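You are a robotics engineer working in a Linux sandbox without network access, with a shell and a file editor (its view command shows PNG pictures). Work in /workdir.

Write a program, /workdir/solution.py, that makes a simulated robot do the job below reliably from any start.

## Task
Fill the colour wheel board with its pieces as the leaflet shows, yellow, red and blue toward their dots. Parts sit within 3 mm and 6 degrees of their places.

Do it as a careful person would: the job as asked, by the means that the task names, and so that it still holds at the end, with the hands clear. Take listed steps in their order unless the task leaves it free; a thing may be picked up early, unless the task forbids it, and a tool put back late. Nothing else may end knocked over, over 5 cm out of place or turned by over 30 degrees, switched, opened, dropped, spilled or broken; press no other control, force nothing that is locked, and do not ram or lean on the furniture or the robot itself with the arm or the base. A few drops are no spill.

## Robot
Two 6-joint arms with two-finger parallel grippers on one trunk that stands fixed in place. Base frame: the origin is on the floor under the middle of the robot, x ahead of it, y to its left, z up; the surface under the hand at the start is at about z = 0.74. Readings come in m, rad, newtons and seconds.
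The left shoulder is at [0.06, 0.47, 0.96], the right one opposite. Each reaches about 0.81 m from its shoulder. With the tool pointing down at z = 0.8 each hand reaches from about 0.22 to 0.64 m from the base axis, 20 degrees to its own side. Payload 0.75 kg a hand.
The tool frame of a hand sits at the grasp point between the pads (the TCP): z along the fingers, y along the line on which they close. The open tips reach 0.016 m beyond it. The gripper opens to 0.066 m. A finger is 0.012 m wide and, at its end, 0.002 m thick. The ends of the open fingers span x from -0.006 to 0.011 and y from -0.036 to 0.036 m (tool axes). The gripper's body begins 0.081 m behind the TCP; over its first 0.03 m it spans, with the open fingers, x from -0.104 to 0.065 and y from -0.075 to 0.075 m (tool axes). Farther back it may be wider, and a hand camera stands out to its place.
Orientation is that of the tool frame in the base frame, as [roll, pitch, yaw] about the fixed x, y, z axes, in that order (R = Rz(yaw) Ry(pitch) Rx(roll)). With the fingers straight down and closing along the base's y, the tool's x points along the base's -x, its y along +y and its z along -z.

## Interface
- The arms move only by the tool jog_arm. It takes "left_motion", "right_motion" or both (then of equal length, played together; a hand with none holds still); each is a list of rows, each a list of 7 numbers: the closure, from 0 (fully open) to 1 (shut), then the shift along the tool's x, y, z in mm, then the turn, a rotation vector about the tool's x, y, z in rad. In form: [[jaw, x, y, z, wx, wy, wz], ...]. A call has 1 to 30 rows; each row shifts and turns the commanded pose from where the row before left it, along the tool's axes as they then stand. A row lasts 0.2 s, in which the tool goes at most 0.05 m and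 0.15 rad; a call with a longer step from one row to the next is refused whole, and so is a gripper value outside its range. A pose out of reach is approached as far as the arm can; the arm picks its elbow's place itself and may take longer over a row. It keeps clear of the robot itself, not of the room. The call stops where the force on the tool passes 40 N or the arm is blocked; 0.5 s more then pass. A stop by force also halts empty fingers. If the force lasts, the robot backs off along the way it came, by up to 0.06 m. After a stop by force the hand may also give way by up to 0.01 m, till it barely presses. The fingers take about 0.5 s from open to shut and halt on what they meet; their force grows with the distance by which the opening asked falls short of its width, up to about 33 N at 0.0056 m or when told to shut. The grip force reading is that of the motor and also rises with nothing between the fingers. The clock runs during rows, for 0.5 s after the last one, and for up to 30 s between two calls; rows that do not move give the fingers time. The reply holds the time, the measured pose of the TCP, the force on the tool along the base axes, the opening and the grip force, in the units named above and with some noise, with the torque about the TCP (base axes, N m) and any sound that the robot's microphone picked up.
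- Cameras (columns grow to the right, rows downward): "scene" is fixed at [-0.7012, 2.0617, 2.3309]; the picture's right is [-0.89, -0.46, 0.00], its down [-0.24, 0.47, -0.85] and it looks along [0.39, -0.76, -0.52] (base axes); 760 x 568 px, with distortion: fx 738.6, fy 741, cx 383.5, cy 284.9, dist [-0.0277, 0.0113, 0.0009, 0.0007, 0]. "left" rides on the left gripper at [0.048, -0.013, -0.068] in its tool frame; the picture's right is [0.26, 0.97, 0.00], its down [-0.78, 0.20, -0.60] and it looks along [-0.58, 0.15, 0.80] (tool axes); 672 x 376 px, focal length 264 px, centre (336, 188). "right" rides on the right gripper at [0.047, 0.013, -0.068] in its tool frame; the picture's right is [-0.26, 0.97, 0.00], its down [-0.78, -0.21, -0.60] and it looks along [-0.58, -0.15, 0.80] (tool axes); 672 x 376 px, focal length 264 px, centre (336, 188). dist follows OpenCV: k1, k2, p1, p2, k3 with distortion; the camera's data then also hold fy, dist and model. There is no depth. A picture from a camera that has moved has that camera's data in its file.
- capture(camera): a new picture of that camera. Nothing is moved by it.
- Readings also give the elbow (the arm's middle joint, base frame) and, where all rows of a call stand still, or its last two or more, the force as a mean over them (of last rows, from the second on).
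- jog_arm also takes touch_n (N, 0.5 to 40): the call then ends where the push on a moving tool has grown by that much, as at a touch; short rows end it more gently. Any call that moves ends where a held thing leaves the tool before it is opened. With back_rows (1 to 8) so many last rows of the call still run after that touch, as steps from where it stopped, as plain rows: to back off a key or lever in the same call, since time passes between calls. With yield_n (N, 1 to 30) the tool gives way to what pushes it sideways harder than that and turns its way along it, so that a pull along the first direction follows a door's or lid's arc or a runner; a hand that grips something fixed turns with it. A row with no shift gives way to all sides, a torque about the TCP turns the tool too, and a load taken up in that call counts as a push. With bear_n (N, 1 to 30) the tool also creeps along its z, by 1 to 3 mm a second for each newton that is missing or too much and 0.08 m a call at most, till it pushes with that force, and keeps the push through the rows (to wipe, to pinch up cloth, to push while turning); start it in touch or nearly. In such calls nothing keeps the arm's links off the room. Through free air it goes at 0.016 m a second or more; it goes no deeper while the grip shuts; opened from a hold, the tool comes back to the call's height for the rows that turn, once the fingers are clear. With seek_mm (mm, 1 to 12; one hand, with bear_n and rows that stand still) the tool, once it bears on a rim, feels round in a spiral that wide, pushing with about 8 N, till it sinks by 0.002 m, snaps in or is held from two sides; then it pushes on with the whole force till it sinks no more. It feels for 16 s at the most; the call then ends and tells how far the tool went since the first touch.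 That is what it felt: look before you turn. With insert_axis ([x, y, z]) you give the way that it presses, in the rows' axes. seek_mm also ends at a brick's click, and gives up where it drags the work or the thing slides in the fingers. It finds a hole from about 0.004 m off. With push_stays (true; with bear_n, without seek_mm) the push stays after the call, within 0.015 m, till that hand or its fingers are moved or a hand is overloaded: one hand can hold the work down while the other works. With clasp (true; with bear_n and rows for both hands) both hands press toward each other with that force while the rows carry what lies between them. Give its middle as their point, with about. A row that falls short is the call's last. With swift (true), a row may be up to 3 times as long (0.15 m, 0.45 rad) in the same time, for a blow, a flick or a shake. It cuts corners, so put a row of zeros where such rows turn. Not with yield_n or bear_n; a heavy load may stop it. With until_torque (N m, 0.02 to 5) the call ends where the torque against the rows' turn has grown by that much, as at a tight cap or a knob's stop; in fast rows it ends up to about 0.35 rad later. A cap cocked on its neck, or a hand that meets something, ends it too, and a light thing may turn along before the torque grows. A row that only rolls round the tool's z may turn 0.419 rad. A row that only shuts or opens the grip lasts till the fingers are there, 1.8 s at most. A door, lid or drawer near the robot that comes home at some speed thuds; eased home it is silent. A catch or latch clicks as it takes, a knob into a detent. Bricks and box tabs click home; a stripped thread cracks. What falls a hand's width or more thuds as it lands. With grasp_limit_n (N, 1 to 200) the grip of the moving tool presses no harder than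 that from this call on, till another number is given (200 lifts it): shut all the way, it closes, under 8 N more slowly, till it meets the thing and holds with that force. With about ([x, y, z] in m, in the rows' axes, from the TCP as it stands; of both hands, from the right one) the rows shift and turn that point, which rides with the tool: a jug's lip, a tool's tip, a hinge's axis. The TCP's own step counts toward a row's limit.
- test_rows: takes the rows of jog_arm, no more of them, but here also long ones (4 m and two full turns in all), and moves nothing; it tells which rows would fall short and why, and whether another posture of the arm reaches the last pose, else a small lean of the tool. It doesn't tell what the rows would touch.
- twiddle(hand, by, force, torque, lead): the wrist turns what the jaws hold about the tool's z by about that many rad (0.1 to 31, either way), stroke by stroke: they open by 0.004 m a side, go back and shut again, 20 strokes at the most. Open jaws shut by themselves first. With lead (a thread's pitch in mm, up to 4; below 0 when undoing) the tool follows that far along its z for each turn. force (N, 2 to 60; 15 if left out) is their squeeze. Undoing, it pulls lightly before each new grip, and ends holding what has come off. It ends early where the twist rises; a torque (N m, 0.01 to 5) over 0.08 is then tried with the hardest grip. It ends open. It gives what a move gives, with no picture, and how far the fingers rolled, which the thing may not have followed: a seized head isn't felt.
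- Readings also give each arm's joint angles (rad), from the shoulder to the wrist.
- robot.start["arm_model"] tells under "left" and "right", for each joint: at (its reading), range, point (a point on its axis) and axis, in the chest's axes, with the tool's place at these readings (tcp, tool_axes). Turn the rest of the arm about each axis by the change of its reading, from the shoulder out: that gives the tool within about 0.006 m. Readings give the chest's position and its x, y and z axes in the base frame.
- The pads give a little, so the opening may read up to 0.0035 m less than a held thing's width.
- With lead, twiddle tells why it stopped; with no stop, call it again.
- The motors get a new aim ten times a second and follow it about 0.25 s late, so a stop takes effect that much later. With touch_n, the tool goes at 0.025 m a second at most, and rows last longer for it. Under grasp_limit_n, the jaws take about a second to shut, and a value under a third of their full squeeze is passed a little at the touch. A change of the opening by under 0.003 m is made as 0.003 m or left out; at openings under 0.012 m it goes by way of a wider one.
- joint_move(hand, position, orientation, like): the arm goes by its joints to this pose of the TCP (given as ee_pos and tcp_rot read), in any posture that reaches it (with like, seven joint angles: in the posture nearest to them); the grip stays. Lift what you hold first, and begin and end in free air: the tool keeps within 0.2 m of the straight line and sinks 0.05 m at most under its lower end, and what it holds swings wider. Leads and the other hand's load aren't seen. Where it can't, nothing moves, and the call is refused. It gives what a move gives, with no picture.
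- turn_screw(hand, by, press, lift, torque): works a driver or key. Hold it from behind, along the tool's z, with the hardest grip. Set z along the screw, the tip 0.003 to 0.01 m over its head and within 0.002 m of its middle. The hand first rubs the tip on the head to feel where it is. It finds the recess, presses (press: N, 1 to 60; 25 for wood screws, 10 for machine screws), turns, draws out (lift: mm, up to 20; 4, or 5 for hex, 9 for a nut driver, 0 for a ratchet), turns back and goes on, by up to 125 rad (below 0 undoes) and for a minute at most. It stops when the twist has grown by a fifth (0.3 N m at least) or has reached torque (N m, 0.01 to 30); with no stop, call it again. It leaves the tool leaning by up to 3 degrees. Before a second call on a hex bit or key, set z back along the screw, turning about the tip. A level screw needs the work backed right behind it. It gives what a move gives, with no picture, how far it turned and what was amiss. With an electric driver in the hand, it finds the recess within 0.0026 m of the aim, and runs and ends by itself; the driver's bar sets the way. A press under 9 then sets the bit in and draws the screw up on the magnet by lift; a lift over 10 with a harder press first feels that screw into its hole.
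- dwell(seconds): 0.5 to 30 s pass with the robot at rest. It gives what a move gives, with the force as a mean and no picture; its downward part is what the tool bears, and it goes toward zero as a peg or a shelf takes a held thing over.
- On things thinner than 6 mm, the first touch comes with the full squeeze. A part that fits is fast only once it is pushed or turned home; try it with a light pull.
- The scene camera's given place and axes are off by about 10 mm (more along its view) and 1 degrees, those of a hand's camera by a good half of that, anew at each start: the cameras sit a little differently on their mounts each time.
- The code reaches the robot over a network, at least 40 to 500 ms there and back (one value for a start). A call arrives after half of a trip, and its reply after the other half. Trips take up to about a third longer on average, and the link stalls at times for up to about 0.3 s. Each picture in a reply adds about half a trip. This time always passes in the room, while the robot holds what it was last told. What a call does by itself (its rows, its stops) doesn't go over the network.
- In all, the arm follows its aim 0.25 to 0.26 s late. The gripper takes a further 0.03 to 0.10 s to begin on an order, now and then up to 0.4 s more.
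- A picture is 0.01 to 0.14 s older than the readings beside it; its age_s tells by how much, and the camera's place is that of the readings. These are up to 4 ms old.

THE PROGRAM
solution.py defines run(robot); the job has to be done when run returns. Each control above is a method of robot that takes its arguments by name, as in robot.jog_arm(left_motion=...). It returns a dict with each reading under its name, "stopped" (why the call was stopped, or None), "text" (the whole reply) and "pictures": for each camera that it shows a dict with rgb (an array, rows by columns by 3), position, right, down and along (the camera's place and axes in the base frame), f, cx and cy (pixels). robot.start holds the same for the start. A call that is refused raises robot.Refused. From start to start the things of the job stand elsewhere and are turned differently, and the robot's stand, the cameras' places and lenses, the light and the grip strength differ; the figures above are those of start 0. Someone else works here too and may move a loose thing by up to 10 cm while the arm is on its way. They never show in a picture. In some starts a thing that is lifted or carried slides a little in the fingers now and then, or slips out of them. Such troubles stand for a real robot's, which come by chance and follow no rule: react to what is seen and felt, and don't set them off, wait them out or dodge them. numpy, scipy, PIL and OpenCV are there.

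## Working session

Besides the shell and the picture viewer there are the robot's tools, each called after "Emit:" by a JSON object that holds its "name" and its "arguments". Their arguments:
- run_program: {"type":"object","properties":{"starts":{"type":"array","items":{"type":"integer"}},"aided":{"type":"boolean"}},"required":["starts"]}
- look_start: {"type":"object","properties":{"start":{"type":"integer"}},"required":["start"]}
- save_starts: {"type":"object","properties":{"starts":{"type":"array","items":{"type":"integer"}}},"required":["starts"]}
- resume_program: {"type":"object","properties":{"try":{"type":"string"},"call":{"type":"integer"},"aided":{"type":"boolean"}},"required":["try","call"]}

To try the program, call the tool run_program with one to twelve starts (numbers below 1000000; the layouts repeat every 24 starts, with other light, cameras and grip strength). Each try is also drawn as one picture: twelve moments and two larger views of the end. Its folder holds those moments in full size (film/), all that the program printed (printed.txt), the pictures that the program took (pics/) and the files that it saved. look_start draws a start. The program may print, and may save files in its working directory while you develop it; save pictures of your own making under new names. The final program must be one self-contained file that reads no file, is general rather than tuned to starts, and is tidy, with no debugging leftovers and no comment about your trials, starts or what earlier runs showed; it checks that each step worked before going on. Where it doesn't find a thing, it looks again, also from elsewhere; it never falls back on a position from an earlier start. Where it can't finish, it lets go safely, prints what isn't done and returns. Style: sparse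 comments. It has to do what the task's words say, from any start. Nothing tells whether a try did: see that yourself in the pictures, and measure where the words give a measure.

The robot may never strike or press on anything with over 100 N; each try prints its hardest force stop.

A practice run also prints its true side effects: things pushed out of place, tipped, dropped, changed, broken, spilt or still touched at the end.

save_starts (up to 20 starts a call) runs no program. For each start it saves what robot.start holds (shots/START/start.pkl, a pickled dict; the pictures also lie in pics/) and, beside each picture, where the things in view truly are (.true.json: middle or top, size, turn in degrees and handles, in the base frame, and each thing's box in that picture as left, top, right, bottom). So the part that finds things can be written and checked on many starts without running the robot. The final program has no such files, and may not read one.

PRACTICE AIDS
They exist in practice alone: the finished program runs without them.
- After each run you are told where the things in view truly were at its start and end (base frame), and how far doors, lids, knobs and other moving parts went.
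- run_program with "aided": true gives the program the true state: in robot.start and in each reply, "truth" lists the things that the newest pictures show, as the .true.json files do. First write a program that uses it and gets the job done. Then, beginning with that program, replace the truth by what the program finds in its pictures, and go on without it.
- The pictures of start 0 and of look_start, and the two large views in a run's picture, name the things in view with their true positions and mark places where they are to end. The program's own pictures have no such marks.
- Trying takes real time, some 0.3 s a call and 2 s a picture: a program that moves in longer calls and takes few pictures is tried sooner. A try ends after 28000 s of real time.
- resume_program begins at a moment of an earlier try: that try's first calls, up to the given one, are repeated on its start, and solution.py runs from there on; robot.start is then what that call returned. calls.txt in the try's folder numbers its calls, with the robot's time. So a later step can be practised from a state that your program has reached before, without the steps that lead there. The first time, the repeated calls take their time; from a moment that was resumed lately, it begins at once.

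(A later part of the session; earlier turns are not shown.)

```bash
cd /workdir && ls && wc -l src/*.py && tail -5 v/toy21.txt; cat build.sh
```

```text
__pycache__
build.sh
cases
dev
mont.py
pics
runs
shots
solution.py
src
src_v1
src_v2
src_v3
start0
v
  122 src/a_geom.py
  481 src/b_vision.py
  208 src/c_arm.py
  180 src/d_scene.py
  118 src/e_plan.py
  560 src/f_job.py
 1669 total
3819 board 0.93 162 [ 0.  -0.1 -0.1  0.  -0.   0. ]
3820 above  [-5.2  0.1 10.8] [13.6  0.  -9.8 -0. ] []
3821 entry  [-6.7  0.3  1.3] [  4.3   0.2 -10.2   0. ] []
3822 slid  [8.  4.8 2.2] [ 4.4  0.5 -7.4 -0.2] []
3823 SETBACK  ('turquoise', 'segment') it does not go into its pocket
#!/bin/sh
# ./build.sh dev [extra]  |  ./build.sh
cd /workdir
if [ "$1" = dev ]; then shift; cat src/[a-y]_*.py "$@" dev/z_log.py > solution.py
else cat src/[a-y]_*.py | grep -v '#DEV$' > solution.py; fi
python -m py_compile solution.py
```

```bash
cd /workdir && cat src/a_geom.py src/b_vision.py
```

```text
"""Fill the colour wheel board with its 18 pieces, in the leaflet's order."""
import itertools
from collections import Counter

import cv2
import numpy as np
from numpy.linalg import norm
from scipy.optimize import linear_sum_assignment
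from scipy.spatial.transform import Rotation

MM = 1e-3
DEG = np.pi / 180
UP = np.array([0., 0., 1.])

# The board's frame lies in its top face, x toward the yellow dot.
TABLE_Z = 0.74
BOARD_H = 21.5 * MM
POCKET = 6 * MM
RIM_R, RING_OUT, RING_IN, WALL, HEXAGON_R, DOT_R = np.array([126.3, 110.2, 78.5, 1.6, 72.1, 119]) * MM

# A piece's frame lies in its top face, z along the knob, x away from the board's middle.
THICK, KNOB_R, KNOB_H = 9 * MM, 6.4 * MM, 16 * MM
PIECE_Z, BOARD_Z = TABLE_Z + THICK, TABLE_Z + BOARD_H
OUTLINE = {
    'segment': np.array([(15.38, 9.5), (12.39, 26.55), (-17.58, 18.61), (-15.78, 6.29),
                         (-15.78, -6.29), (-17.58, -18.61), (12.39, -26.55), (15.38, -9.5)]) * MM,
    'kite': np.array([(41.1, 0), (-11.75, 30.5), (-29.35, 0), (-11.75, -30.5)]) * MM,
    'triangle': np.array([(23, 0), (-11.5, 59.5), (-11.5, -59.5)]) * MM}
SEAT_R = {'segment': 94 * MM, 'kite': 30.2 * MM, 'triangle': 48.2 * MM}

# Clockwise from the yellow dot, 30 degrees apart, with the hue of each paint.
HUE = {'yellow': 55, 'amber': 40, 'orange': 23.5, 'vermilion': 9, 'red': -3, 'magenta': -36,
       'violet': -86, 'indigo': -117, 'blue': -140, 'turquoise': -174, 'green': 129, 'lime': 75}
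HEXAGON = [(c, 'triangle') for c in ('green', 'violet', 'orange')] + [(c, 'kite') for c in ('blue', 'red', 'yellow')]
ORDER = HEXAGON + [(c, 'segment') for c in ('blue', 'red', 'yellow', 'green', 'violet', 'orange',
                                            'lime', 'turquoise', 'indigo', 'magenta', 'vermilion', 'amber')]


def turn(v):
    return Rotation.from_rotvec(np.asarray(v, float)).as_matrix()


def about(axis, angle):
    i, j = (axis + 1) % 3, (axis + 2) % 3
    out = np.zeros(np.shape(angle) + (3, 3))
    out[..., axis, axis] = 1
    out[..., i, i] = out[..., j, j] = np.cos(angle)
    out[..., j, i], out[..., i, j] = np.sin(angle), -np.sin(angle)
    return out


def frame(rot=np.eye(3), pos=(0, 0, 0)):
    rot, pos = np.asarray(rot), np.asarray(pos)
    out = np.zeros(np.broadcast_shapes(rot.shape[:-2], pos.shape[:-1]) + (4, 4))
    out[..., :3, :3], out[..., :3, 3], out[..., 3, 3] = rot, pos, 1
    return out


def shift(x, y, z):
    return frame(pos=(x, y, z))


def flat(pos, yaw):
    return frame(about(2, yaw), pos)


def inv(t):
    rot = np.swapaxes(t[..., :3, :3], -1, -2)
    return frame(rot, -(rot @ t[..., :3, 3:])[..., 0])


def apply(t, points):
    return points @ np.swapaxes(t[..., :3, :3], -1, -2) + t[..., None, :3, 3]


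def twist(x):
    return frame(turn(x[..., 3:]), x[..., :3])


def untwist(t):
    return np.concatenate([t[..., :3, 3], Rotation.from_matrix(t[..., :3, :3]).as_rotvec()], -1)


def yaw_of(t):
    return np.arctan2(t[..., 1, 0] - t[..., 0, 1], t[..., 0, 0] + t[..., 1, 1])


def lean_of(t):
    return np.arccos(np.clip(t[..., 2, 2], -1, 1))


def apart(a, b):
    return norm((a - b)[..., :2, 3], axis=-1)


def wrap(angle):
    return (angle + np.pi) % (2 * np.pi) - np.pi


def lift(xy, z=0.):
    xy = np.asarray(xy, float)
    return np.concatenate([xy, np.full(xy.shape[:-1] + (1,), z)], -1)


def circle(angles):
    return np.stack([np.cos(angles), np.sin(angles)], -1)


def grid(*axes):
    return np.stack(np.meshgrid(*axes, indexing='ij'), -1).reshape(-1, len(axes))


def span(half, step):
    n = int(round(half / step))
    return np.arange(-n, n + 1) * step


def seat(name):
    """Pose of a piece in its pocket, in the board's frame."""
    colour, kind = name
    angle = -30 * DEG * list(HUE).index(colour)
    return flat(lift(SEAT_R[kind] * circle(angle), THICK - POCKET), angle)


# ---------------------------------------------------------------- pictures

FINGERTIP = np.array([2.3, 0, 16.5]) * MM
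FINGER_PARTS = [np.array(part) * MM for part in (
    [(x, y, 16.5) for x in (-2.7, 7.3) for y in (0, 1.8)] + [(x, y, -38) for x in (-21.5, 18.5) for y in (5, 25.5)],
    [(x, y, z) for x, z in ((18, -35), (26, -41), (29, -48), (29, -60), (-30, -60), (-22, -35)) for y in (4, 27)])]
KNOB_BEVEL = 1.5 * MM
WOOD = .33 * np.exp(37j * DEG)
GLOW = .65 * WOOD
KNOB_HULL = np.vstack([lift(KNOB_R * circle(np.arange(12) * 30 * DEG), z) for z in (0, KNOB_H)])
BOARD_HULL = np.vstack([lift(RIM_R * circle(np.arange(36) * 10 * DEG), z) for z in (0, -BOARD_H)])


def nominal_mount(hand):
    s = 1 if hand == 'right' else -1
    axes = [[-.256 * s, -.7755, -.577], [.9667, -.2055 * s, -.1527 * s], [0, -.5969, .8023]]
    return frame(Rotation.from_matrix(axes).as_matrix(), (.0475, .013 * s, -.068))


def body_hull(kind):
    return np.vstack([lift(OUTLINE[kind], z) for z in (0, -THICK)])


def chroma_of(rgb):
    r, g, b = np.moveaxis(rgb, -1, 0)
    return (r - .5 * (g + b) + .866j * (g - b)) / (np.maximum(np.maximum(r, g), b) + 12)


def likeness(chroma, paint):
    """1 where a colour is that paint in any light, 0 where it is not."""
    along = chroma / paint
    return np.clip(along.real, 0, 1) * np.exp(-(along.imag / (.4 * np.maximum(along.real, .2))) ** 2)


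class View:
    """A hand camera's picture, white-balanced, with the arm's readings beside it."""

    def __init__(self, picture, arm):
        self.arm, self.q, self.width = arm, arm.q.copy(), arm.width
        self.f, self.centre = picture['f'], np.array([picture['cx'], picture['cy']]) - .5
        raw = cv2.GaussianBlur(np.asarray(picture['rgb'], np.float32), (0, 0), .6)
        self.size = np.array(raw.shape[1::-1])
        self.burnt = (raw.max(2) > 250).astype(np.float32)
        self.im = raw / self.white_of(raw)
        self.lum = np.log(self.im[..., :2].mean(2) + 60)
        self.warm = (self.im[..., 0] - self.im[..., 2]) / (self.im.mean(2) + 40)

    def white_of(self, raw):
        pixels = raw[::4, ::4].reshape(-1, 3)
        pixels = pixels[(pixels.min(1) > 100) & (pixels.max(1) < 250) & (abs(chroma_of(pixels / self.arm.white)) < .13)]
        if len(pixels) > 600:
            pixels = pixels[pixels.sum(1) >= np.median(pixels.sum(1))]
            self.arm.white = np.median(pixels / pixels.mean(1)[:, None], 0)
        return self.arm.white

    @property
    def pose(self):
        return self.arm.tool(self.q) @ self.arm.mount

    def pixels(self, points):
        return points[..., :2] / np.maximum(points[..., 2:], 4 * MM) * self.f + self.centre

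    def project(self, pose, points):
        return self.pixels(apply(pose, points))

    def sample(self, image, uv):
        flat_uv = np.asarray(uv, np.float32).reshape(-1, 2)
        padded = np.zeros((len(flat_uv) // 1024 + 1, 1024, 2), np.float32)
        padded.reshape(-1, 2)[:len(flat_uv)] = flat_uv
        out = cv2.remap(image, padded, None, cv2.INTER_LINEAR, borderMode=cv2.BORDER_CONSTANT)
        return out.reshape((-1,) + image.shape[2:])[:len(flat_uv)].reshape(np.shape(uv)[:-1] + image.shape[2:])

    def cover(self, mask, pose, hull, grow=2):
        points = apply(pose, hull)
        if points[:, 2].max() > 10 * MM:
            corners = cv2.convexHull(np.int32(np.clip(self.pixels(points), -8000, 8000) * 4))
            cv2.fillConvexPoly(mask, corners, 0, cv2.LINE_8, 2)
            cv2.polylines(mask, [corners], True, 0, 2 * grow, cv2.LINE_8, 2)

    def cover_piece(self, mask, pose, kind, grow=2):
        self.cover(mask, pose, body_hull(kind), grow)
        self.cover(mask, pose, KNOB_HULL, grow)

    def free(self):
        """Mask of what the gripper does not hide."""
        mask = np.zeros(self.im.shape[:2], np.float32)
        mask[2:-2, 2:-2] = 1
        for side, part in itertools.product((-1, 1), FINGER_PARTS):
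            self.cover(mask, inv(self.arm.mount), (part + (0, self.width / 2, 0)) * (1, side, 1), 3)
        dark = cv2.morphologyEx(np.uint8(self.im.max(2) < 80), cv2.MORPH_OPEN, np.ones((15, 15)))
        dark[:self.size[1] * 2 // 3] = 0
        mask[cv2.dilate(dark, np.ones((9, 9))) > 0] = 0
        return mask


class Edges:
    """Points on an object's edges, with their directions, outward sides and how they show in a picture."""

    def __init__(self, points, along, outward, contrast, mask, weight=1.):
        self.points, self.along, self.outward = (np.asarray(a, float).reshape(-1, 3) for a in (points, along, outward))
        self.contrast, self.mask, self.weight = contrast, mask, weight

    def moved(self, pose):
        rot = pose[:3, :3].T
        return Edges(apply(pose, self.points), self.along @ rot, self.outward @ rot, self.contrast, self.mask, self.weight)

    def shown(self, view, pose):
        points, rot = apply(pose, self.points), pose[:3, :3].T
        uv = view.pixels(points)
        normal = (view.pixels(points + 1e-4 * self.along @ rot) - uv)[:, ::-1] * (1, -1)
        normal /= norm(normal, axis=1)[:, None] + 1e-12
        normal *= np.sign(((view.pixels(points + 1e-4 * self.outward @ rot) - uv) * normal).sum(1))[:, None]
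        seen = (points[:, 2] > 15 * MM) & (view.sample(self.mask, uv) > .9)
        return self.points[seen], uv[seen], normal[seen]

    def match(self, view, pose, reach):
        points, uv, normal = self.shown(view, pose)
        steps = span(reach + 2, .5)
        line = uv[:, None] + steps[:, None] * normal[:, None]
        contrast = self.contrast(line)[:, 1:-1]
        contrast = np.minimum(contrast, 2 + .3 * contrast)
        steps = steps[2:-2]
        best = np.clip((contrast * (1 - .5 * (steps / (reach + 1)) ** 2)).argmax(1), 1, len(steps) - 2)
        left, mid, right = (contrast[np.arange(len(best)), best + k] for k in (-1, 0, 1))
        offset = steps[best] + .5 * np.clip(.5 * (left - right) / np.minimum(left - 2 * mid + right, -1e-6), -1, 1)
        return points, uv + offset[:, None] * normal, normal, np.clip(mid - .2, 0, 1), np.full(len(uv), self.weight)


def fall_of(view, image, unit):
    def contrast(line):
        values = view.sample(image, line)
        return (values[:, :-2] - values[:, 2:]) / unit
    return contrast


def paint_edge(view, paint, glow=0., inner=False):
    """Where the paint ends, whatever shadow lies beyond; or, if inner, where it only changes its shade."""
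    colour = 2 / 3 * (paint * np.exp(-2j * np.pi / 3 * np.arange(3))).real
    colour = np.float32(colour + 1 - colour.max())

    def contrast(line):
        rgb = view.sample(view.im, line)
        change = (rgb[:, :-2] - rgb[:, 2:]) / (3 + .012 * (rgb[:, :-2] + rgb[:, 2:]).max(2))[..., None]
        rgb = np.pad(rgb, ((0, 0), (5, 5), (0, 0)), 'edge')
        like = np.max([likeness(chroma_of(rgb), shade) for shade in {paint, paint + glow}], 0)
        if inner:
            return .5 * norm(change, axis=2) * np.clip(2 * np.minimum(like[:, 2:-10], like[:, 10:-2]), 0, 1)
        beyond = (rgb[:, 12:] + 5) / norm(rgb[:, 12:] + 5, axis=2)[..., None]
        own = colour - (beyond @ colour)[..., None] * beyond
        return (change * own).sum(2) / np.maximum(norm(own, axis=2), .2) * np.clip(3 * like[:, 2:-10], .15, 1)
    return contrast


class Fit:
    """An object's pose in the camera's frame, found by drawing its edges onto those in the picture."""

    def __init__(self, view, start, model, sigma, reaches, prior=None):
        self.view, self.pose = view, start
        prior = start if prior is None else prior
        firmness = np.diag(1 / np.square(sigma)) if np.ndim(sigma) == 1 else sigma
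        for reach in reaches:
            parts = [edges.match(view, self.pose, reach) for edges in model(self.pose)]
            points, found, normal, strength, weight = (np.concatenate(a) for a in zip(*parts))
            for _ in range(4):
                at = apply(self.pose, points)
                miss = ((view.pixels(at) - found) * normal).sum(1)
                slope = np.c_[normal, -(normal * at[:, :2]).sum(1) / at[:, 2]] * view.f / at[:, 2:] @ self.pose[:3, :3]
                slope = np.c_[slope, np.cross(points, slope)]
                trust = weight * strength / (1 + (2.5 * miss / reach) ** 2) ** 2
                self.information = slope.T @ (slope * trust[:, None])
                pull = slope.T @ (trust * miss) + firmness @ untwist(inv(prior) @ self.pose)
                self.pose = self.pose @ twist(-np.linalg.solve(self.information + firmness, pull))
        self.count = len(points)
        self.support = (weight * strength * np.exp(-miss ** 2)).sum()
        self.score = self.support / max(weight.sum(), 1)

    @property
    def world(self):
        return self.view.pose @ self.pose


def fit_fingers(views):
    """Where the camera really sits on the hand, from the open fingers, which stay put in its pictures."""
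    view, mount = views[0], views[0].arm.mount
    bright = np.sort([v.im.max(2) for v in views], 0)[-1 - len(views) // 4]
    lines = [((7.3, 1.8, 16.5), (14.7, 17.3, -19.5), (1, 1, .5), 20), ((7.3, 0, 16.5), (-2.7, 0, 16.5), (0, 0, 1), 8),
             ((-2.7, 0, 16.5), (-15.1, 3.4, -19.5), (-1, -1, 0), 20)]
    rows = np.vstack([np.array([(a + t * np.subtract(b, a) + (0, view.width / MM / 2, 0), np.subtract(b, a), out)
                                for t in np.linspace(.08, .92, n)]) * (1, side, 1)
                      for side in (-1, 1) for a, b, out, n in lines])
    edges = Edges(rows[:, 0] * MM - FINGERTIP, rows[:, 1] / 10, rows[:, 2], fall_of(view, -bright, 15),
                  np.ones_like(bright))
    start = inv(mount) @ frame(pos=FINGERTIP)
    points, _, normal = edges.shown(view, start)
    dark = cv2.GaussianBlur(np.clip((150 - bright) / 60, 0, 1), (0, 0), 1)
    moves = np.float32(grid(*[span(21 * MM, 1.5 * MM)] * 3))
    uv = view.pixels(np.float32(apply(start, points)) + moves[:, None])
    score = (view.sample(dark, uv - 4 * normal) - view.sample(dark, uv + 4 * normal)).mean(1)
    start = frame(pos=moves[score.argmax()]) @ start
    return Fit(view, start, lambda pose: [edges], [.01] * 3 + [.1 * DEG] * 3, (5, 3, 2, 2))


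# ---------------------------------------------------------------- pieces

def depth_in(kind, points):
    """How far inside a piece's outline these points lie."""
    corners = np.float32(OUTLINE[kind] / MM)
    return np.array([cv2.pointPolygonTest(corners, tuple(p), True) for p in points / MM]) * MM


def border_of(corners):
    rows = np.array([(a + t * (b - a), (b - a) / norm(b - a)) for a, b in zip(corners, np.roll(corners, -1, 0))
                     for t in np.linspace(0, 1, int(norm(b - a) / (2 * MM)) + 2)[1:-1]])
    return lift(rows[:, 0]), lift(rows[:, 1]), np.cross(lift(rows[:, 1]), UP)


def top_points(kind):
    points = grid(span(60 * MM, 2 * MM), span(60 * MM, 2 * MM))
    return lift(points[(depth_in(kind, points) > 2 * MM) & (norm(points, axis=1) > KNOB_R + 2 * MM)])


BORDER = {kind: border_of(corners) for kind, corners in OUTLINE.items()}
TOP_POINTS = {kind: top_points(kind) for kind in OUTLINE}
RING = lift(circle(np.arange(24) * 15 * DEG))


def piece_model(view, kind, paint, mask, thick=THICK):
    """Edges of a piece, of whose sides so much shows."""
    points, along, outward = BORDER[kind]
    # Light thrown back by the wood tints the sides.
    outer, foot, inner = paint_edge(view, paint), paint_edge(view, paint, GLOW), paint_edge(view, paint, GLOW, True)

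    def model(pose):
        eye = inv(pose)[:3, 3]
        clear = mask.copy()
        view.cover(clear, pose, KNOB_HULL)
        side = ((eye - points) * outward).sum(1) / ((eye - points) ** 2).sum(1) * thick * view.f
        edges = [Edges(points[pick] - depth * UP, along[pick], outward[pick], contrast, clear)
                 for pick, depth, contrast in ((side < 0, 0, outer), (side > 3, 0, inner), (side >= 0, thick, foot))]
        knob = KNOB_R * RING + np.where(RING @ eye < KNOB_R, KNOB_H - KNOB_BEVEL, 0)[:, None] * UP
        pick = depth_in(kind, (eye + (knob - eye) * eye[2] / (eye[2] - knob[:, 2:]) + 2 * MM * RING)[:, :2]) > 0
        return edges + [Edges(knob[pick], np.cross(UP, RING[pick]), -RING[pick], outer, mask)]
    return model


def top_of(view, pose, kind, mask):
    """Colours on a piece's top face, and which of them are not burnt out."""
    clear = mask.copy()
    view.cover(clear, pose, KNOB_HULL, 1)
    uv = view.project(pose, TOP_POINTS[kind])
    uv = uv[view.sample(clear, uv) > .9]
    return (view.sample(view.im, uv), view.sample(view.burnt, uv) < .3) if len(uv) > 9 else (np.zeros((1, 3)), np.ones(1, bool))


def paint_of(rgb):
    chroma = chroma_of(rgb)
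    return np.median(chroma.real) + 1j * np.median(chroma.imag) + 1e-6


def fit_piece(view, kind, start, mask, sigma, reaches, thick=THICK):
    paint = paint_of(top_of(view, start, kind, mask)[0])
    return Fit(view, start, piece_model(view, kind, paint, mask, thick), sigma, reaches)


class Sighting:
    """A piece in one picture. score tells how well its outline fits, weight how far it is to be trusted."""

    def __init__(self, kind, fit, mask, shape=1.):
        self.kind, self.fit, view = kind, fit, fit.view
        rgb, sound = top_of(view, fit.pose, kind, mask)
        self.paint = paint_of(rgb[sound] if sound.mean() > .2 else rgb)
        evenness = np.mean(np.maximum(*(likeness(chroma_of(rgb), paint) for paint in (self.paint, paint_of(rgb)))) > .4)
        self.hue = np.angle(self.paint) / DEG
        # Warm paints look redder in the shade.
        self.hue += .04 * (200 - np.median(rgb.max(1))) * np.exp(-((self.hue - 30) / 30) ** 2)
        self.shown = view.sample(mask, view.project(fit.pose, TOP_POINTS[kind])).mean()
        bare = abs(self.hue - 37) < 13 and abs(self.paint) < .38
        self.score = fit.score * evenness * shape * (.4 if bare else 1)
        uv = view.project(fit.pose, lift(grid(*[span(2 * MM, 2 * MM)] * 2), KNOB_H))
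        knob = chroma_of(view.sample(view.im, uv)).mean()
        wooden = abs(knob - .2 * np.exp(35j * DEG)) < .22 and view.sample(mask, uv).mean() > .5
        knobbed = np.clip((abs(knob - self.paint) - .06) / .1, 0, 1) if wooden else .15
        eye = inv(fit.pose)[:3, 3]
        self.weight = self.score ** 2 * self.shown * knobbed * min(1, 1.3 * eye[2] / norm(eye))


def match_outline(like, eye):
    """Best kind, shift and turn of a piece in a map of likeness seen from above, 2 mm to a cell."""
    half = 38
    slant = -eye[:2] / eye[2] / (2 * MM)
    knob = np.int32(np.r_[np.zeros(2), slant * KNOB_H][[1, 0, 3, 2]] * 8 + half * 8 + .5).reshape(2, 2)
    best = []
    for kind, corners in OUTLINE.items():
        tries = []
        for yaw in np.arange(36) * 10 * DEG:
            top = corners @ about(2, yaw)[:2, :2].T / (2 * MM) + half
            body = np.zeros((2 * half + 1,) * 2, np.float32)
            for depth in (0, THICK / 2, THICK):
                cv2.fillPoly(body, [np.int32((top - slant * depth)[:, ::-1] * 8 + .5)], 1, cv2.LINE_8, 3)
            core = cv2.erode(body, np.ones((2, 2)))
            template = core - .8 * (cv2.dilate(body, cv2.getStructuringElement(cv2.MORPH_ELLIPSE, (7, 7))) - body)
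            cv2.line(template, tuple(knob[0].tolist()), tuple(knob[1].tolist()), 0, 6, cv2.LINE_8, 3)
            score = cv2.matchTemplate(like, template, cv2.TM_CCORR) / np.abs(template).sum()
            cell = np.unravel_index(score.argmax(), score.shape)
            tries.append((score[cell], kind, (np.array(cell) + half - len(like) // 2) * 2 * MM, yaw))
        tries.sort(key=lambda t: -t[0])
        best += tries[:1] + [next(t for t in tries if abs(wrap(t[3] - tries[0][3])) > 50 * DEG)]
    return sorted(best, key=lambda t: -t[0])


def find_pieces(view, mask, height, middle, half):
    """Pieces that lie flat with their top at this height, within half (x, y) of middle."""
    camera = view.pose
    xs, ys = (m + span(h + .11, 2 * MM) for m, h in zip(middle, half))
    cells = lift(grid(xs, ys), height).reshape(len(xs), len(ys), 3)
    points = apply(inv(camera), cells)
    uv = view.pixels(points)
    known = view.sample(mask, uv) * (points[..., 2] > .02) * (norm(points, axis=2) < 2.6 * (camera[2, 3] - height))
    chroma = chroma_of(view.sample(view.im, uv)) * known
    smooth = cv2.blur(chroma.real, (3, 3)) + 1j * cv2.blur(chroma.imag, (3, 3))
    seeds = np.zeros(smooth.shape)
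    seeds[55:-55, 55:-55] = cv2.erode(abs(smooth), np.ones((3, 3)))[55:-55, 55:-55]
    found = []
    for _ in range(60):
        i, j = np.unravel_index(seeds.argmax(), seeds.shape)
        if seeds[i, j] < .17:
            break
        window = np.s_[i - 55:i + 56, j - 55:j + 56]
        soft = likeness(chroma[window], smooth[i, j] * .7)
        labels = cv2.connectedComponents(np.uint8(soft > .5))[1]
        blob = np.uint8((labels == labels[55, 55]) & (soft > .5))
        blob[55, 55] = 1
        near = np.hypot(*np.mgrid[-55:56, -55:56]) < 25
        seeds[window][(cv2.dilate(blob, np.ones((5, 5))) > 0) & (near | (blob.sum() > 2500))] = 0
        if not 70 < blob.sum() < 2500:
            continue
        like = np.float32((2 * np.clip(2 * soft - .5, 0, 1) - 1) * known[window])
        tries = match_outline(like, camera[:3, 3] - cells[i, j])
        options = []
        for score, kind, offset, yaw in tries[:3]:
            if score > max(.35, tries[0][0] - .1):
                start = inv(camera) @ flat(cells[i, j] + lift(offset), yaw)
                scale = np.clip(2.5 * MM * view.f / norm(start[:3, 3]), 2, 6)
                fit = fit_piece(view, kind, start, mask, [.005] * 3 + [DEG, DEG, 10 * DEG], (1.5 * scale, scale, 2, 1.5))
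                options.append(Sighting(kind, fit, mask, min(score / .7, 1)))
        if options:
            found.append(max(options, key=lambda s: s.score))
    kept = []
    for sighting in sorted(found, key=lambda s: -s.score):
        if (sighting.score > .3 and sighting.shown > .4 and abs(sighting.paint) > .15
                and all(apart(sighting.fit.world, k.fit.world) > .025 for k in kept)):
            kept.append(sighting)
    return kept


def paint_map(view, paint, mask):
    """1 on that paint, -1 off it, 0 where the picture does not tell."""
    middle = max(.4, .3 + .75 * likeness(WOOD, paint))
    return np.float32(np.clip((likeness(chroma_of(view.im), paint) - middle) / .12, -1, 1) * mask)


def overlap(view, kind, painted, poses):
    """How well a piece at each of these poses covers its paint."""
    points, _, outward = (part[::2] for part in BORDER[kind])
    probes = [points + side * 1.5 * MM * outward - depth * UP for side in (-1, 1) for depth in (0, .7 * THICK)]
    top, foot, beside, below, knob = (view.sample(painted, view.project(poses, probe))
                                      for probe in probes + [4.5 * MM * RING[::3] + KNOB_H * UP])
    return (.7 * top + .3 * foot - np.minimum(beside, below)).mean(-1) - .3 * knob.mean(-1)


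def search_piece(view, kind, paint, mask, guesses, spread):
    """A piece that may lie any way near one of the guesses; the rows of spread are the twists that are likely."""
    painted, random = cv2.GaussianBlur(paint_map(view, paint, mask), (0, 0), 1), np.random.default_rng(0)
    poses = np.reshape(guesses, (-1, 4, 4))
    for scale, count in ((1, 6000), (.5, 2500), (.3, 1500), (.2, 1500), (.1, 1000)):
        poses = np.resize(poses, (count, 4, 4)) @ twist(scale * random.normal(size=(count, 6)) @ spread)
        poses = poses[np.argsort(-overlap(view, kind, painted, poses))[:count // 50]]
    model, firmness = piece_model(view, kind, paint, mask), np.linalg.inv(spread.T @ spread)
    fits = [Fit(view, pose, model, firmness, (6, 4, 3, 2.5, 2)) for pose in poses[:3]]
    return Sighting(kind, max(fits, key=lambda f: f.support), mask)


def fit_held(view, kind, paint, guess):
    """The piece in the fingers; guess is its pose in the tool's frame."""
    mask, start = view.free(), inv(view.arm.mount) @ guess
    across = guess[1, :3]
    along = np.cross(across, UP)
    axes = np.array([across, along, np.cross(along, across)])
    motion = np.block([[axes, np.zeros((3, 3))], [np.cross(8 * MM * UP, axes), axes]])
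    spread = motion * np.array([.15 * MM, MM, .7 * MM, .7 * DEG, .25 * DEG, 2 * DEG])[:, None]
    near = Sighting(kind, fit_piece(view, kind, start, mask, 2 * np.linalg.inv(spread.T @ spread), (12, 9, 6, 4, 3, 2.5, 2.5)), mask)
    if near.score > .65:
        return near
    paint = near.paint if likeness(near.paint, paint) > .4 else paint
    far = search_piece(view, kind, paint, mask, start, spread * np.array([1, 3, 4, 12, 2, 4])[:, None])
    cover = overlap(view, kind, paint_map(view, paint, mask), np.array([near.fit.pose, far.fit.pose]))
    return far if far.score > near.score + .2 and cover[1] > cover[0] + .35 else near


def fit_seated(view, kind, place, paint, mask):
    """The piece near this place as if flat in its pocket, as if lying any way, and how much more speaks for the first."""
    fits = [fit_piece(view, kind, place, mask, [MM, MM, .1 * MM, .1 * DEG, .1 * DEG, DEG], (8, 6, 4, 3, 2, 2), thick)
            for thick in (THICK - POCKET, THICK)]
    sunk = Sighting(kind, max(fits, key=lambda f: f.score), mask)
    right = abs(np.angle(sunk.paint / paint)) < 20 * DEG
    free = search_piece(view, kind, sunk.paint if right and sunk.score > .2 else paint, mask, place @ shift(0, 0, 3 * MM),
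                        np.diag([4 * MM] * 3 + [7 * DEG] * 3))
    heights = apply(inv(place) @ free.fit.pose, lift(OUTLINE[kind]))[:, 2]
    perched = heights.min() > -3 * MM and heights.max() > 4.5 * MM
    proof = sunk.score * right - max(.4, perched * (free.score - .1))
    note('seated', None, proof, sunk.score, untwist(inv(place) @ sunk.fit.pose)[[0, 1, 5]] * (1e3, 1e3, 57), free.score, untwist(inv(place) @ free.fit.pose) * DEVS)  #DEV
    return sunk, free, proof


# ---------------------------------------------------------------- board

def pocket_edges():
    rows = []
    for k in range(12):
        middle = -30 * DEG * k
        for u in circle(middle + np.linspace(-12, 12, 13) * DEG):
            rows += [(*RING_OUT * u, *-u, k), (*RING_IN * u, *u, k)]
        for side in (-1, 1):
            u = circle(middle + side * 15 * DEG)
            inward = side * np.array([u[1], -u[0]])
            rows += [(*r * u + WALL * inward, *inward, k) for r in np.linspace(.082, .106, 8)]
    for u in circle((30 + 60 * np.arange(6)) * DEG):
        rows += [(*HEXAGON_R * .866 * u + t * np.array([-u[1], u[0]]), *-u, 12) for t in np.linspace(-.032, .032, 20)]
    rows = np.array(rows)
    return lift(rows[:, :2]), lift(rows[:, 2:4]), rows[:, 4]


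POCKET_EDGES = pocket_edges()


def board_model(view, pose, mask, placed):
    """Edges of the board near this pose: its rim, its empty pockets and the tops of the placed pieces."""
    wood, tops = mask.copy(), mask.copy()
    for name in placed:
        view.cover_piece(wood, pose @ placed[name].pose, name[1], 3)
        view.cover(tops, pose @ placed[name].pose, KNOB_HULL, 3)
    points, inward, _ = POCKET_EDGES
    out = lift(circle(np.arange(1, 360, 2) * DEG))
    out = out[out @ inv(pose)[:3, 3] < RIM_R]
    parts = [Edges(points, np.cross(UP, inward), inward, fall_of(view, view.lum, .05), wood),
             Edges(out * RIM_R, np.cross(UP, out), out, fall_of(view, view.warm, .05), wood)]
    for name, piece in placed.items():
        at = pose @ piece.pose
        if view.sample(tops, view.project(at, TOP_POINTS[name[1]])).mean() > .2:
            paint = paint_of(top_of(view, at, name[1], tops)[0])
            for edges in piece_model(view, name[1], paint, tops, THICK - POCKET)(at)[:3]:
                edges.weight = .6 if name[1] == 'segment' else .1
                parts.append(edges.moved(piece.pose))
    return lambda _: parts


def search_board(view, guess, mask, reach=(.02, .02, .012)):
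    """Fit of the empty board, whose place in the camera's frame is known only roughly."""
    model = board_model(view, guess, mask, {})
    points, _, normal = model(guess)[0].shown(view, guess)
    if len(points) < 80:
        return None
    points, normal = points[::2], normal[::2]
    slope = -(cv2.Sobel(view.lum, -1, 1, 0) + 1j * cv2.Sobel(view.lum, -1, 0, 1)) / 8
    moves = grid(*[span(r, d * MM) for r, d in zip(reach, (2, 2, 3))])
    uv = view.pixels(np.float32(apply(guess, points)) + np.float32(moves @ guess[:3, :3].T)[:, None])
    sector = np.round(np.arctan2(normal[:, 1], normal[:, 0]) * 8 / np.pi) % 16
    score = np.zeros(len(moves))
    for k in np.unique(sector):
        facing = np.clip((slope * np.exp(-1j * k * np.pi / 8)).real / (abs(slope) + 1e-6), 0, 1)
        facing = np.float32(facing ** 4 * np.clip(abs(slope) / .05, 0, 1))
        facing = cv2.GaussianBlur(cv2.dilate(facing, np.ones((5, 5))), (0, 0), 1.5)
        score += view.sample((facing - facing[mask > .5].mean()) * mask, uv[:, sector == k]).sum(1)
    fits = []
    for _ in range(4):
        move = moves[score.argmax()]
        score[norm(moves - move, axis=1) < 7 * MM] = -np.inf
        fits.append(Fit(view, guess @ frame(pos=move), model, [.02] * 3 + [3 * DEG] * 3, (6, 4, 3, 2, 2)))
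    return max(fits, key=lambda f: f.support)
```

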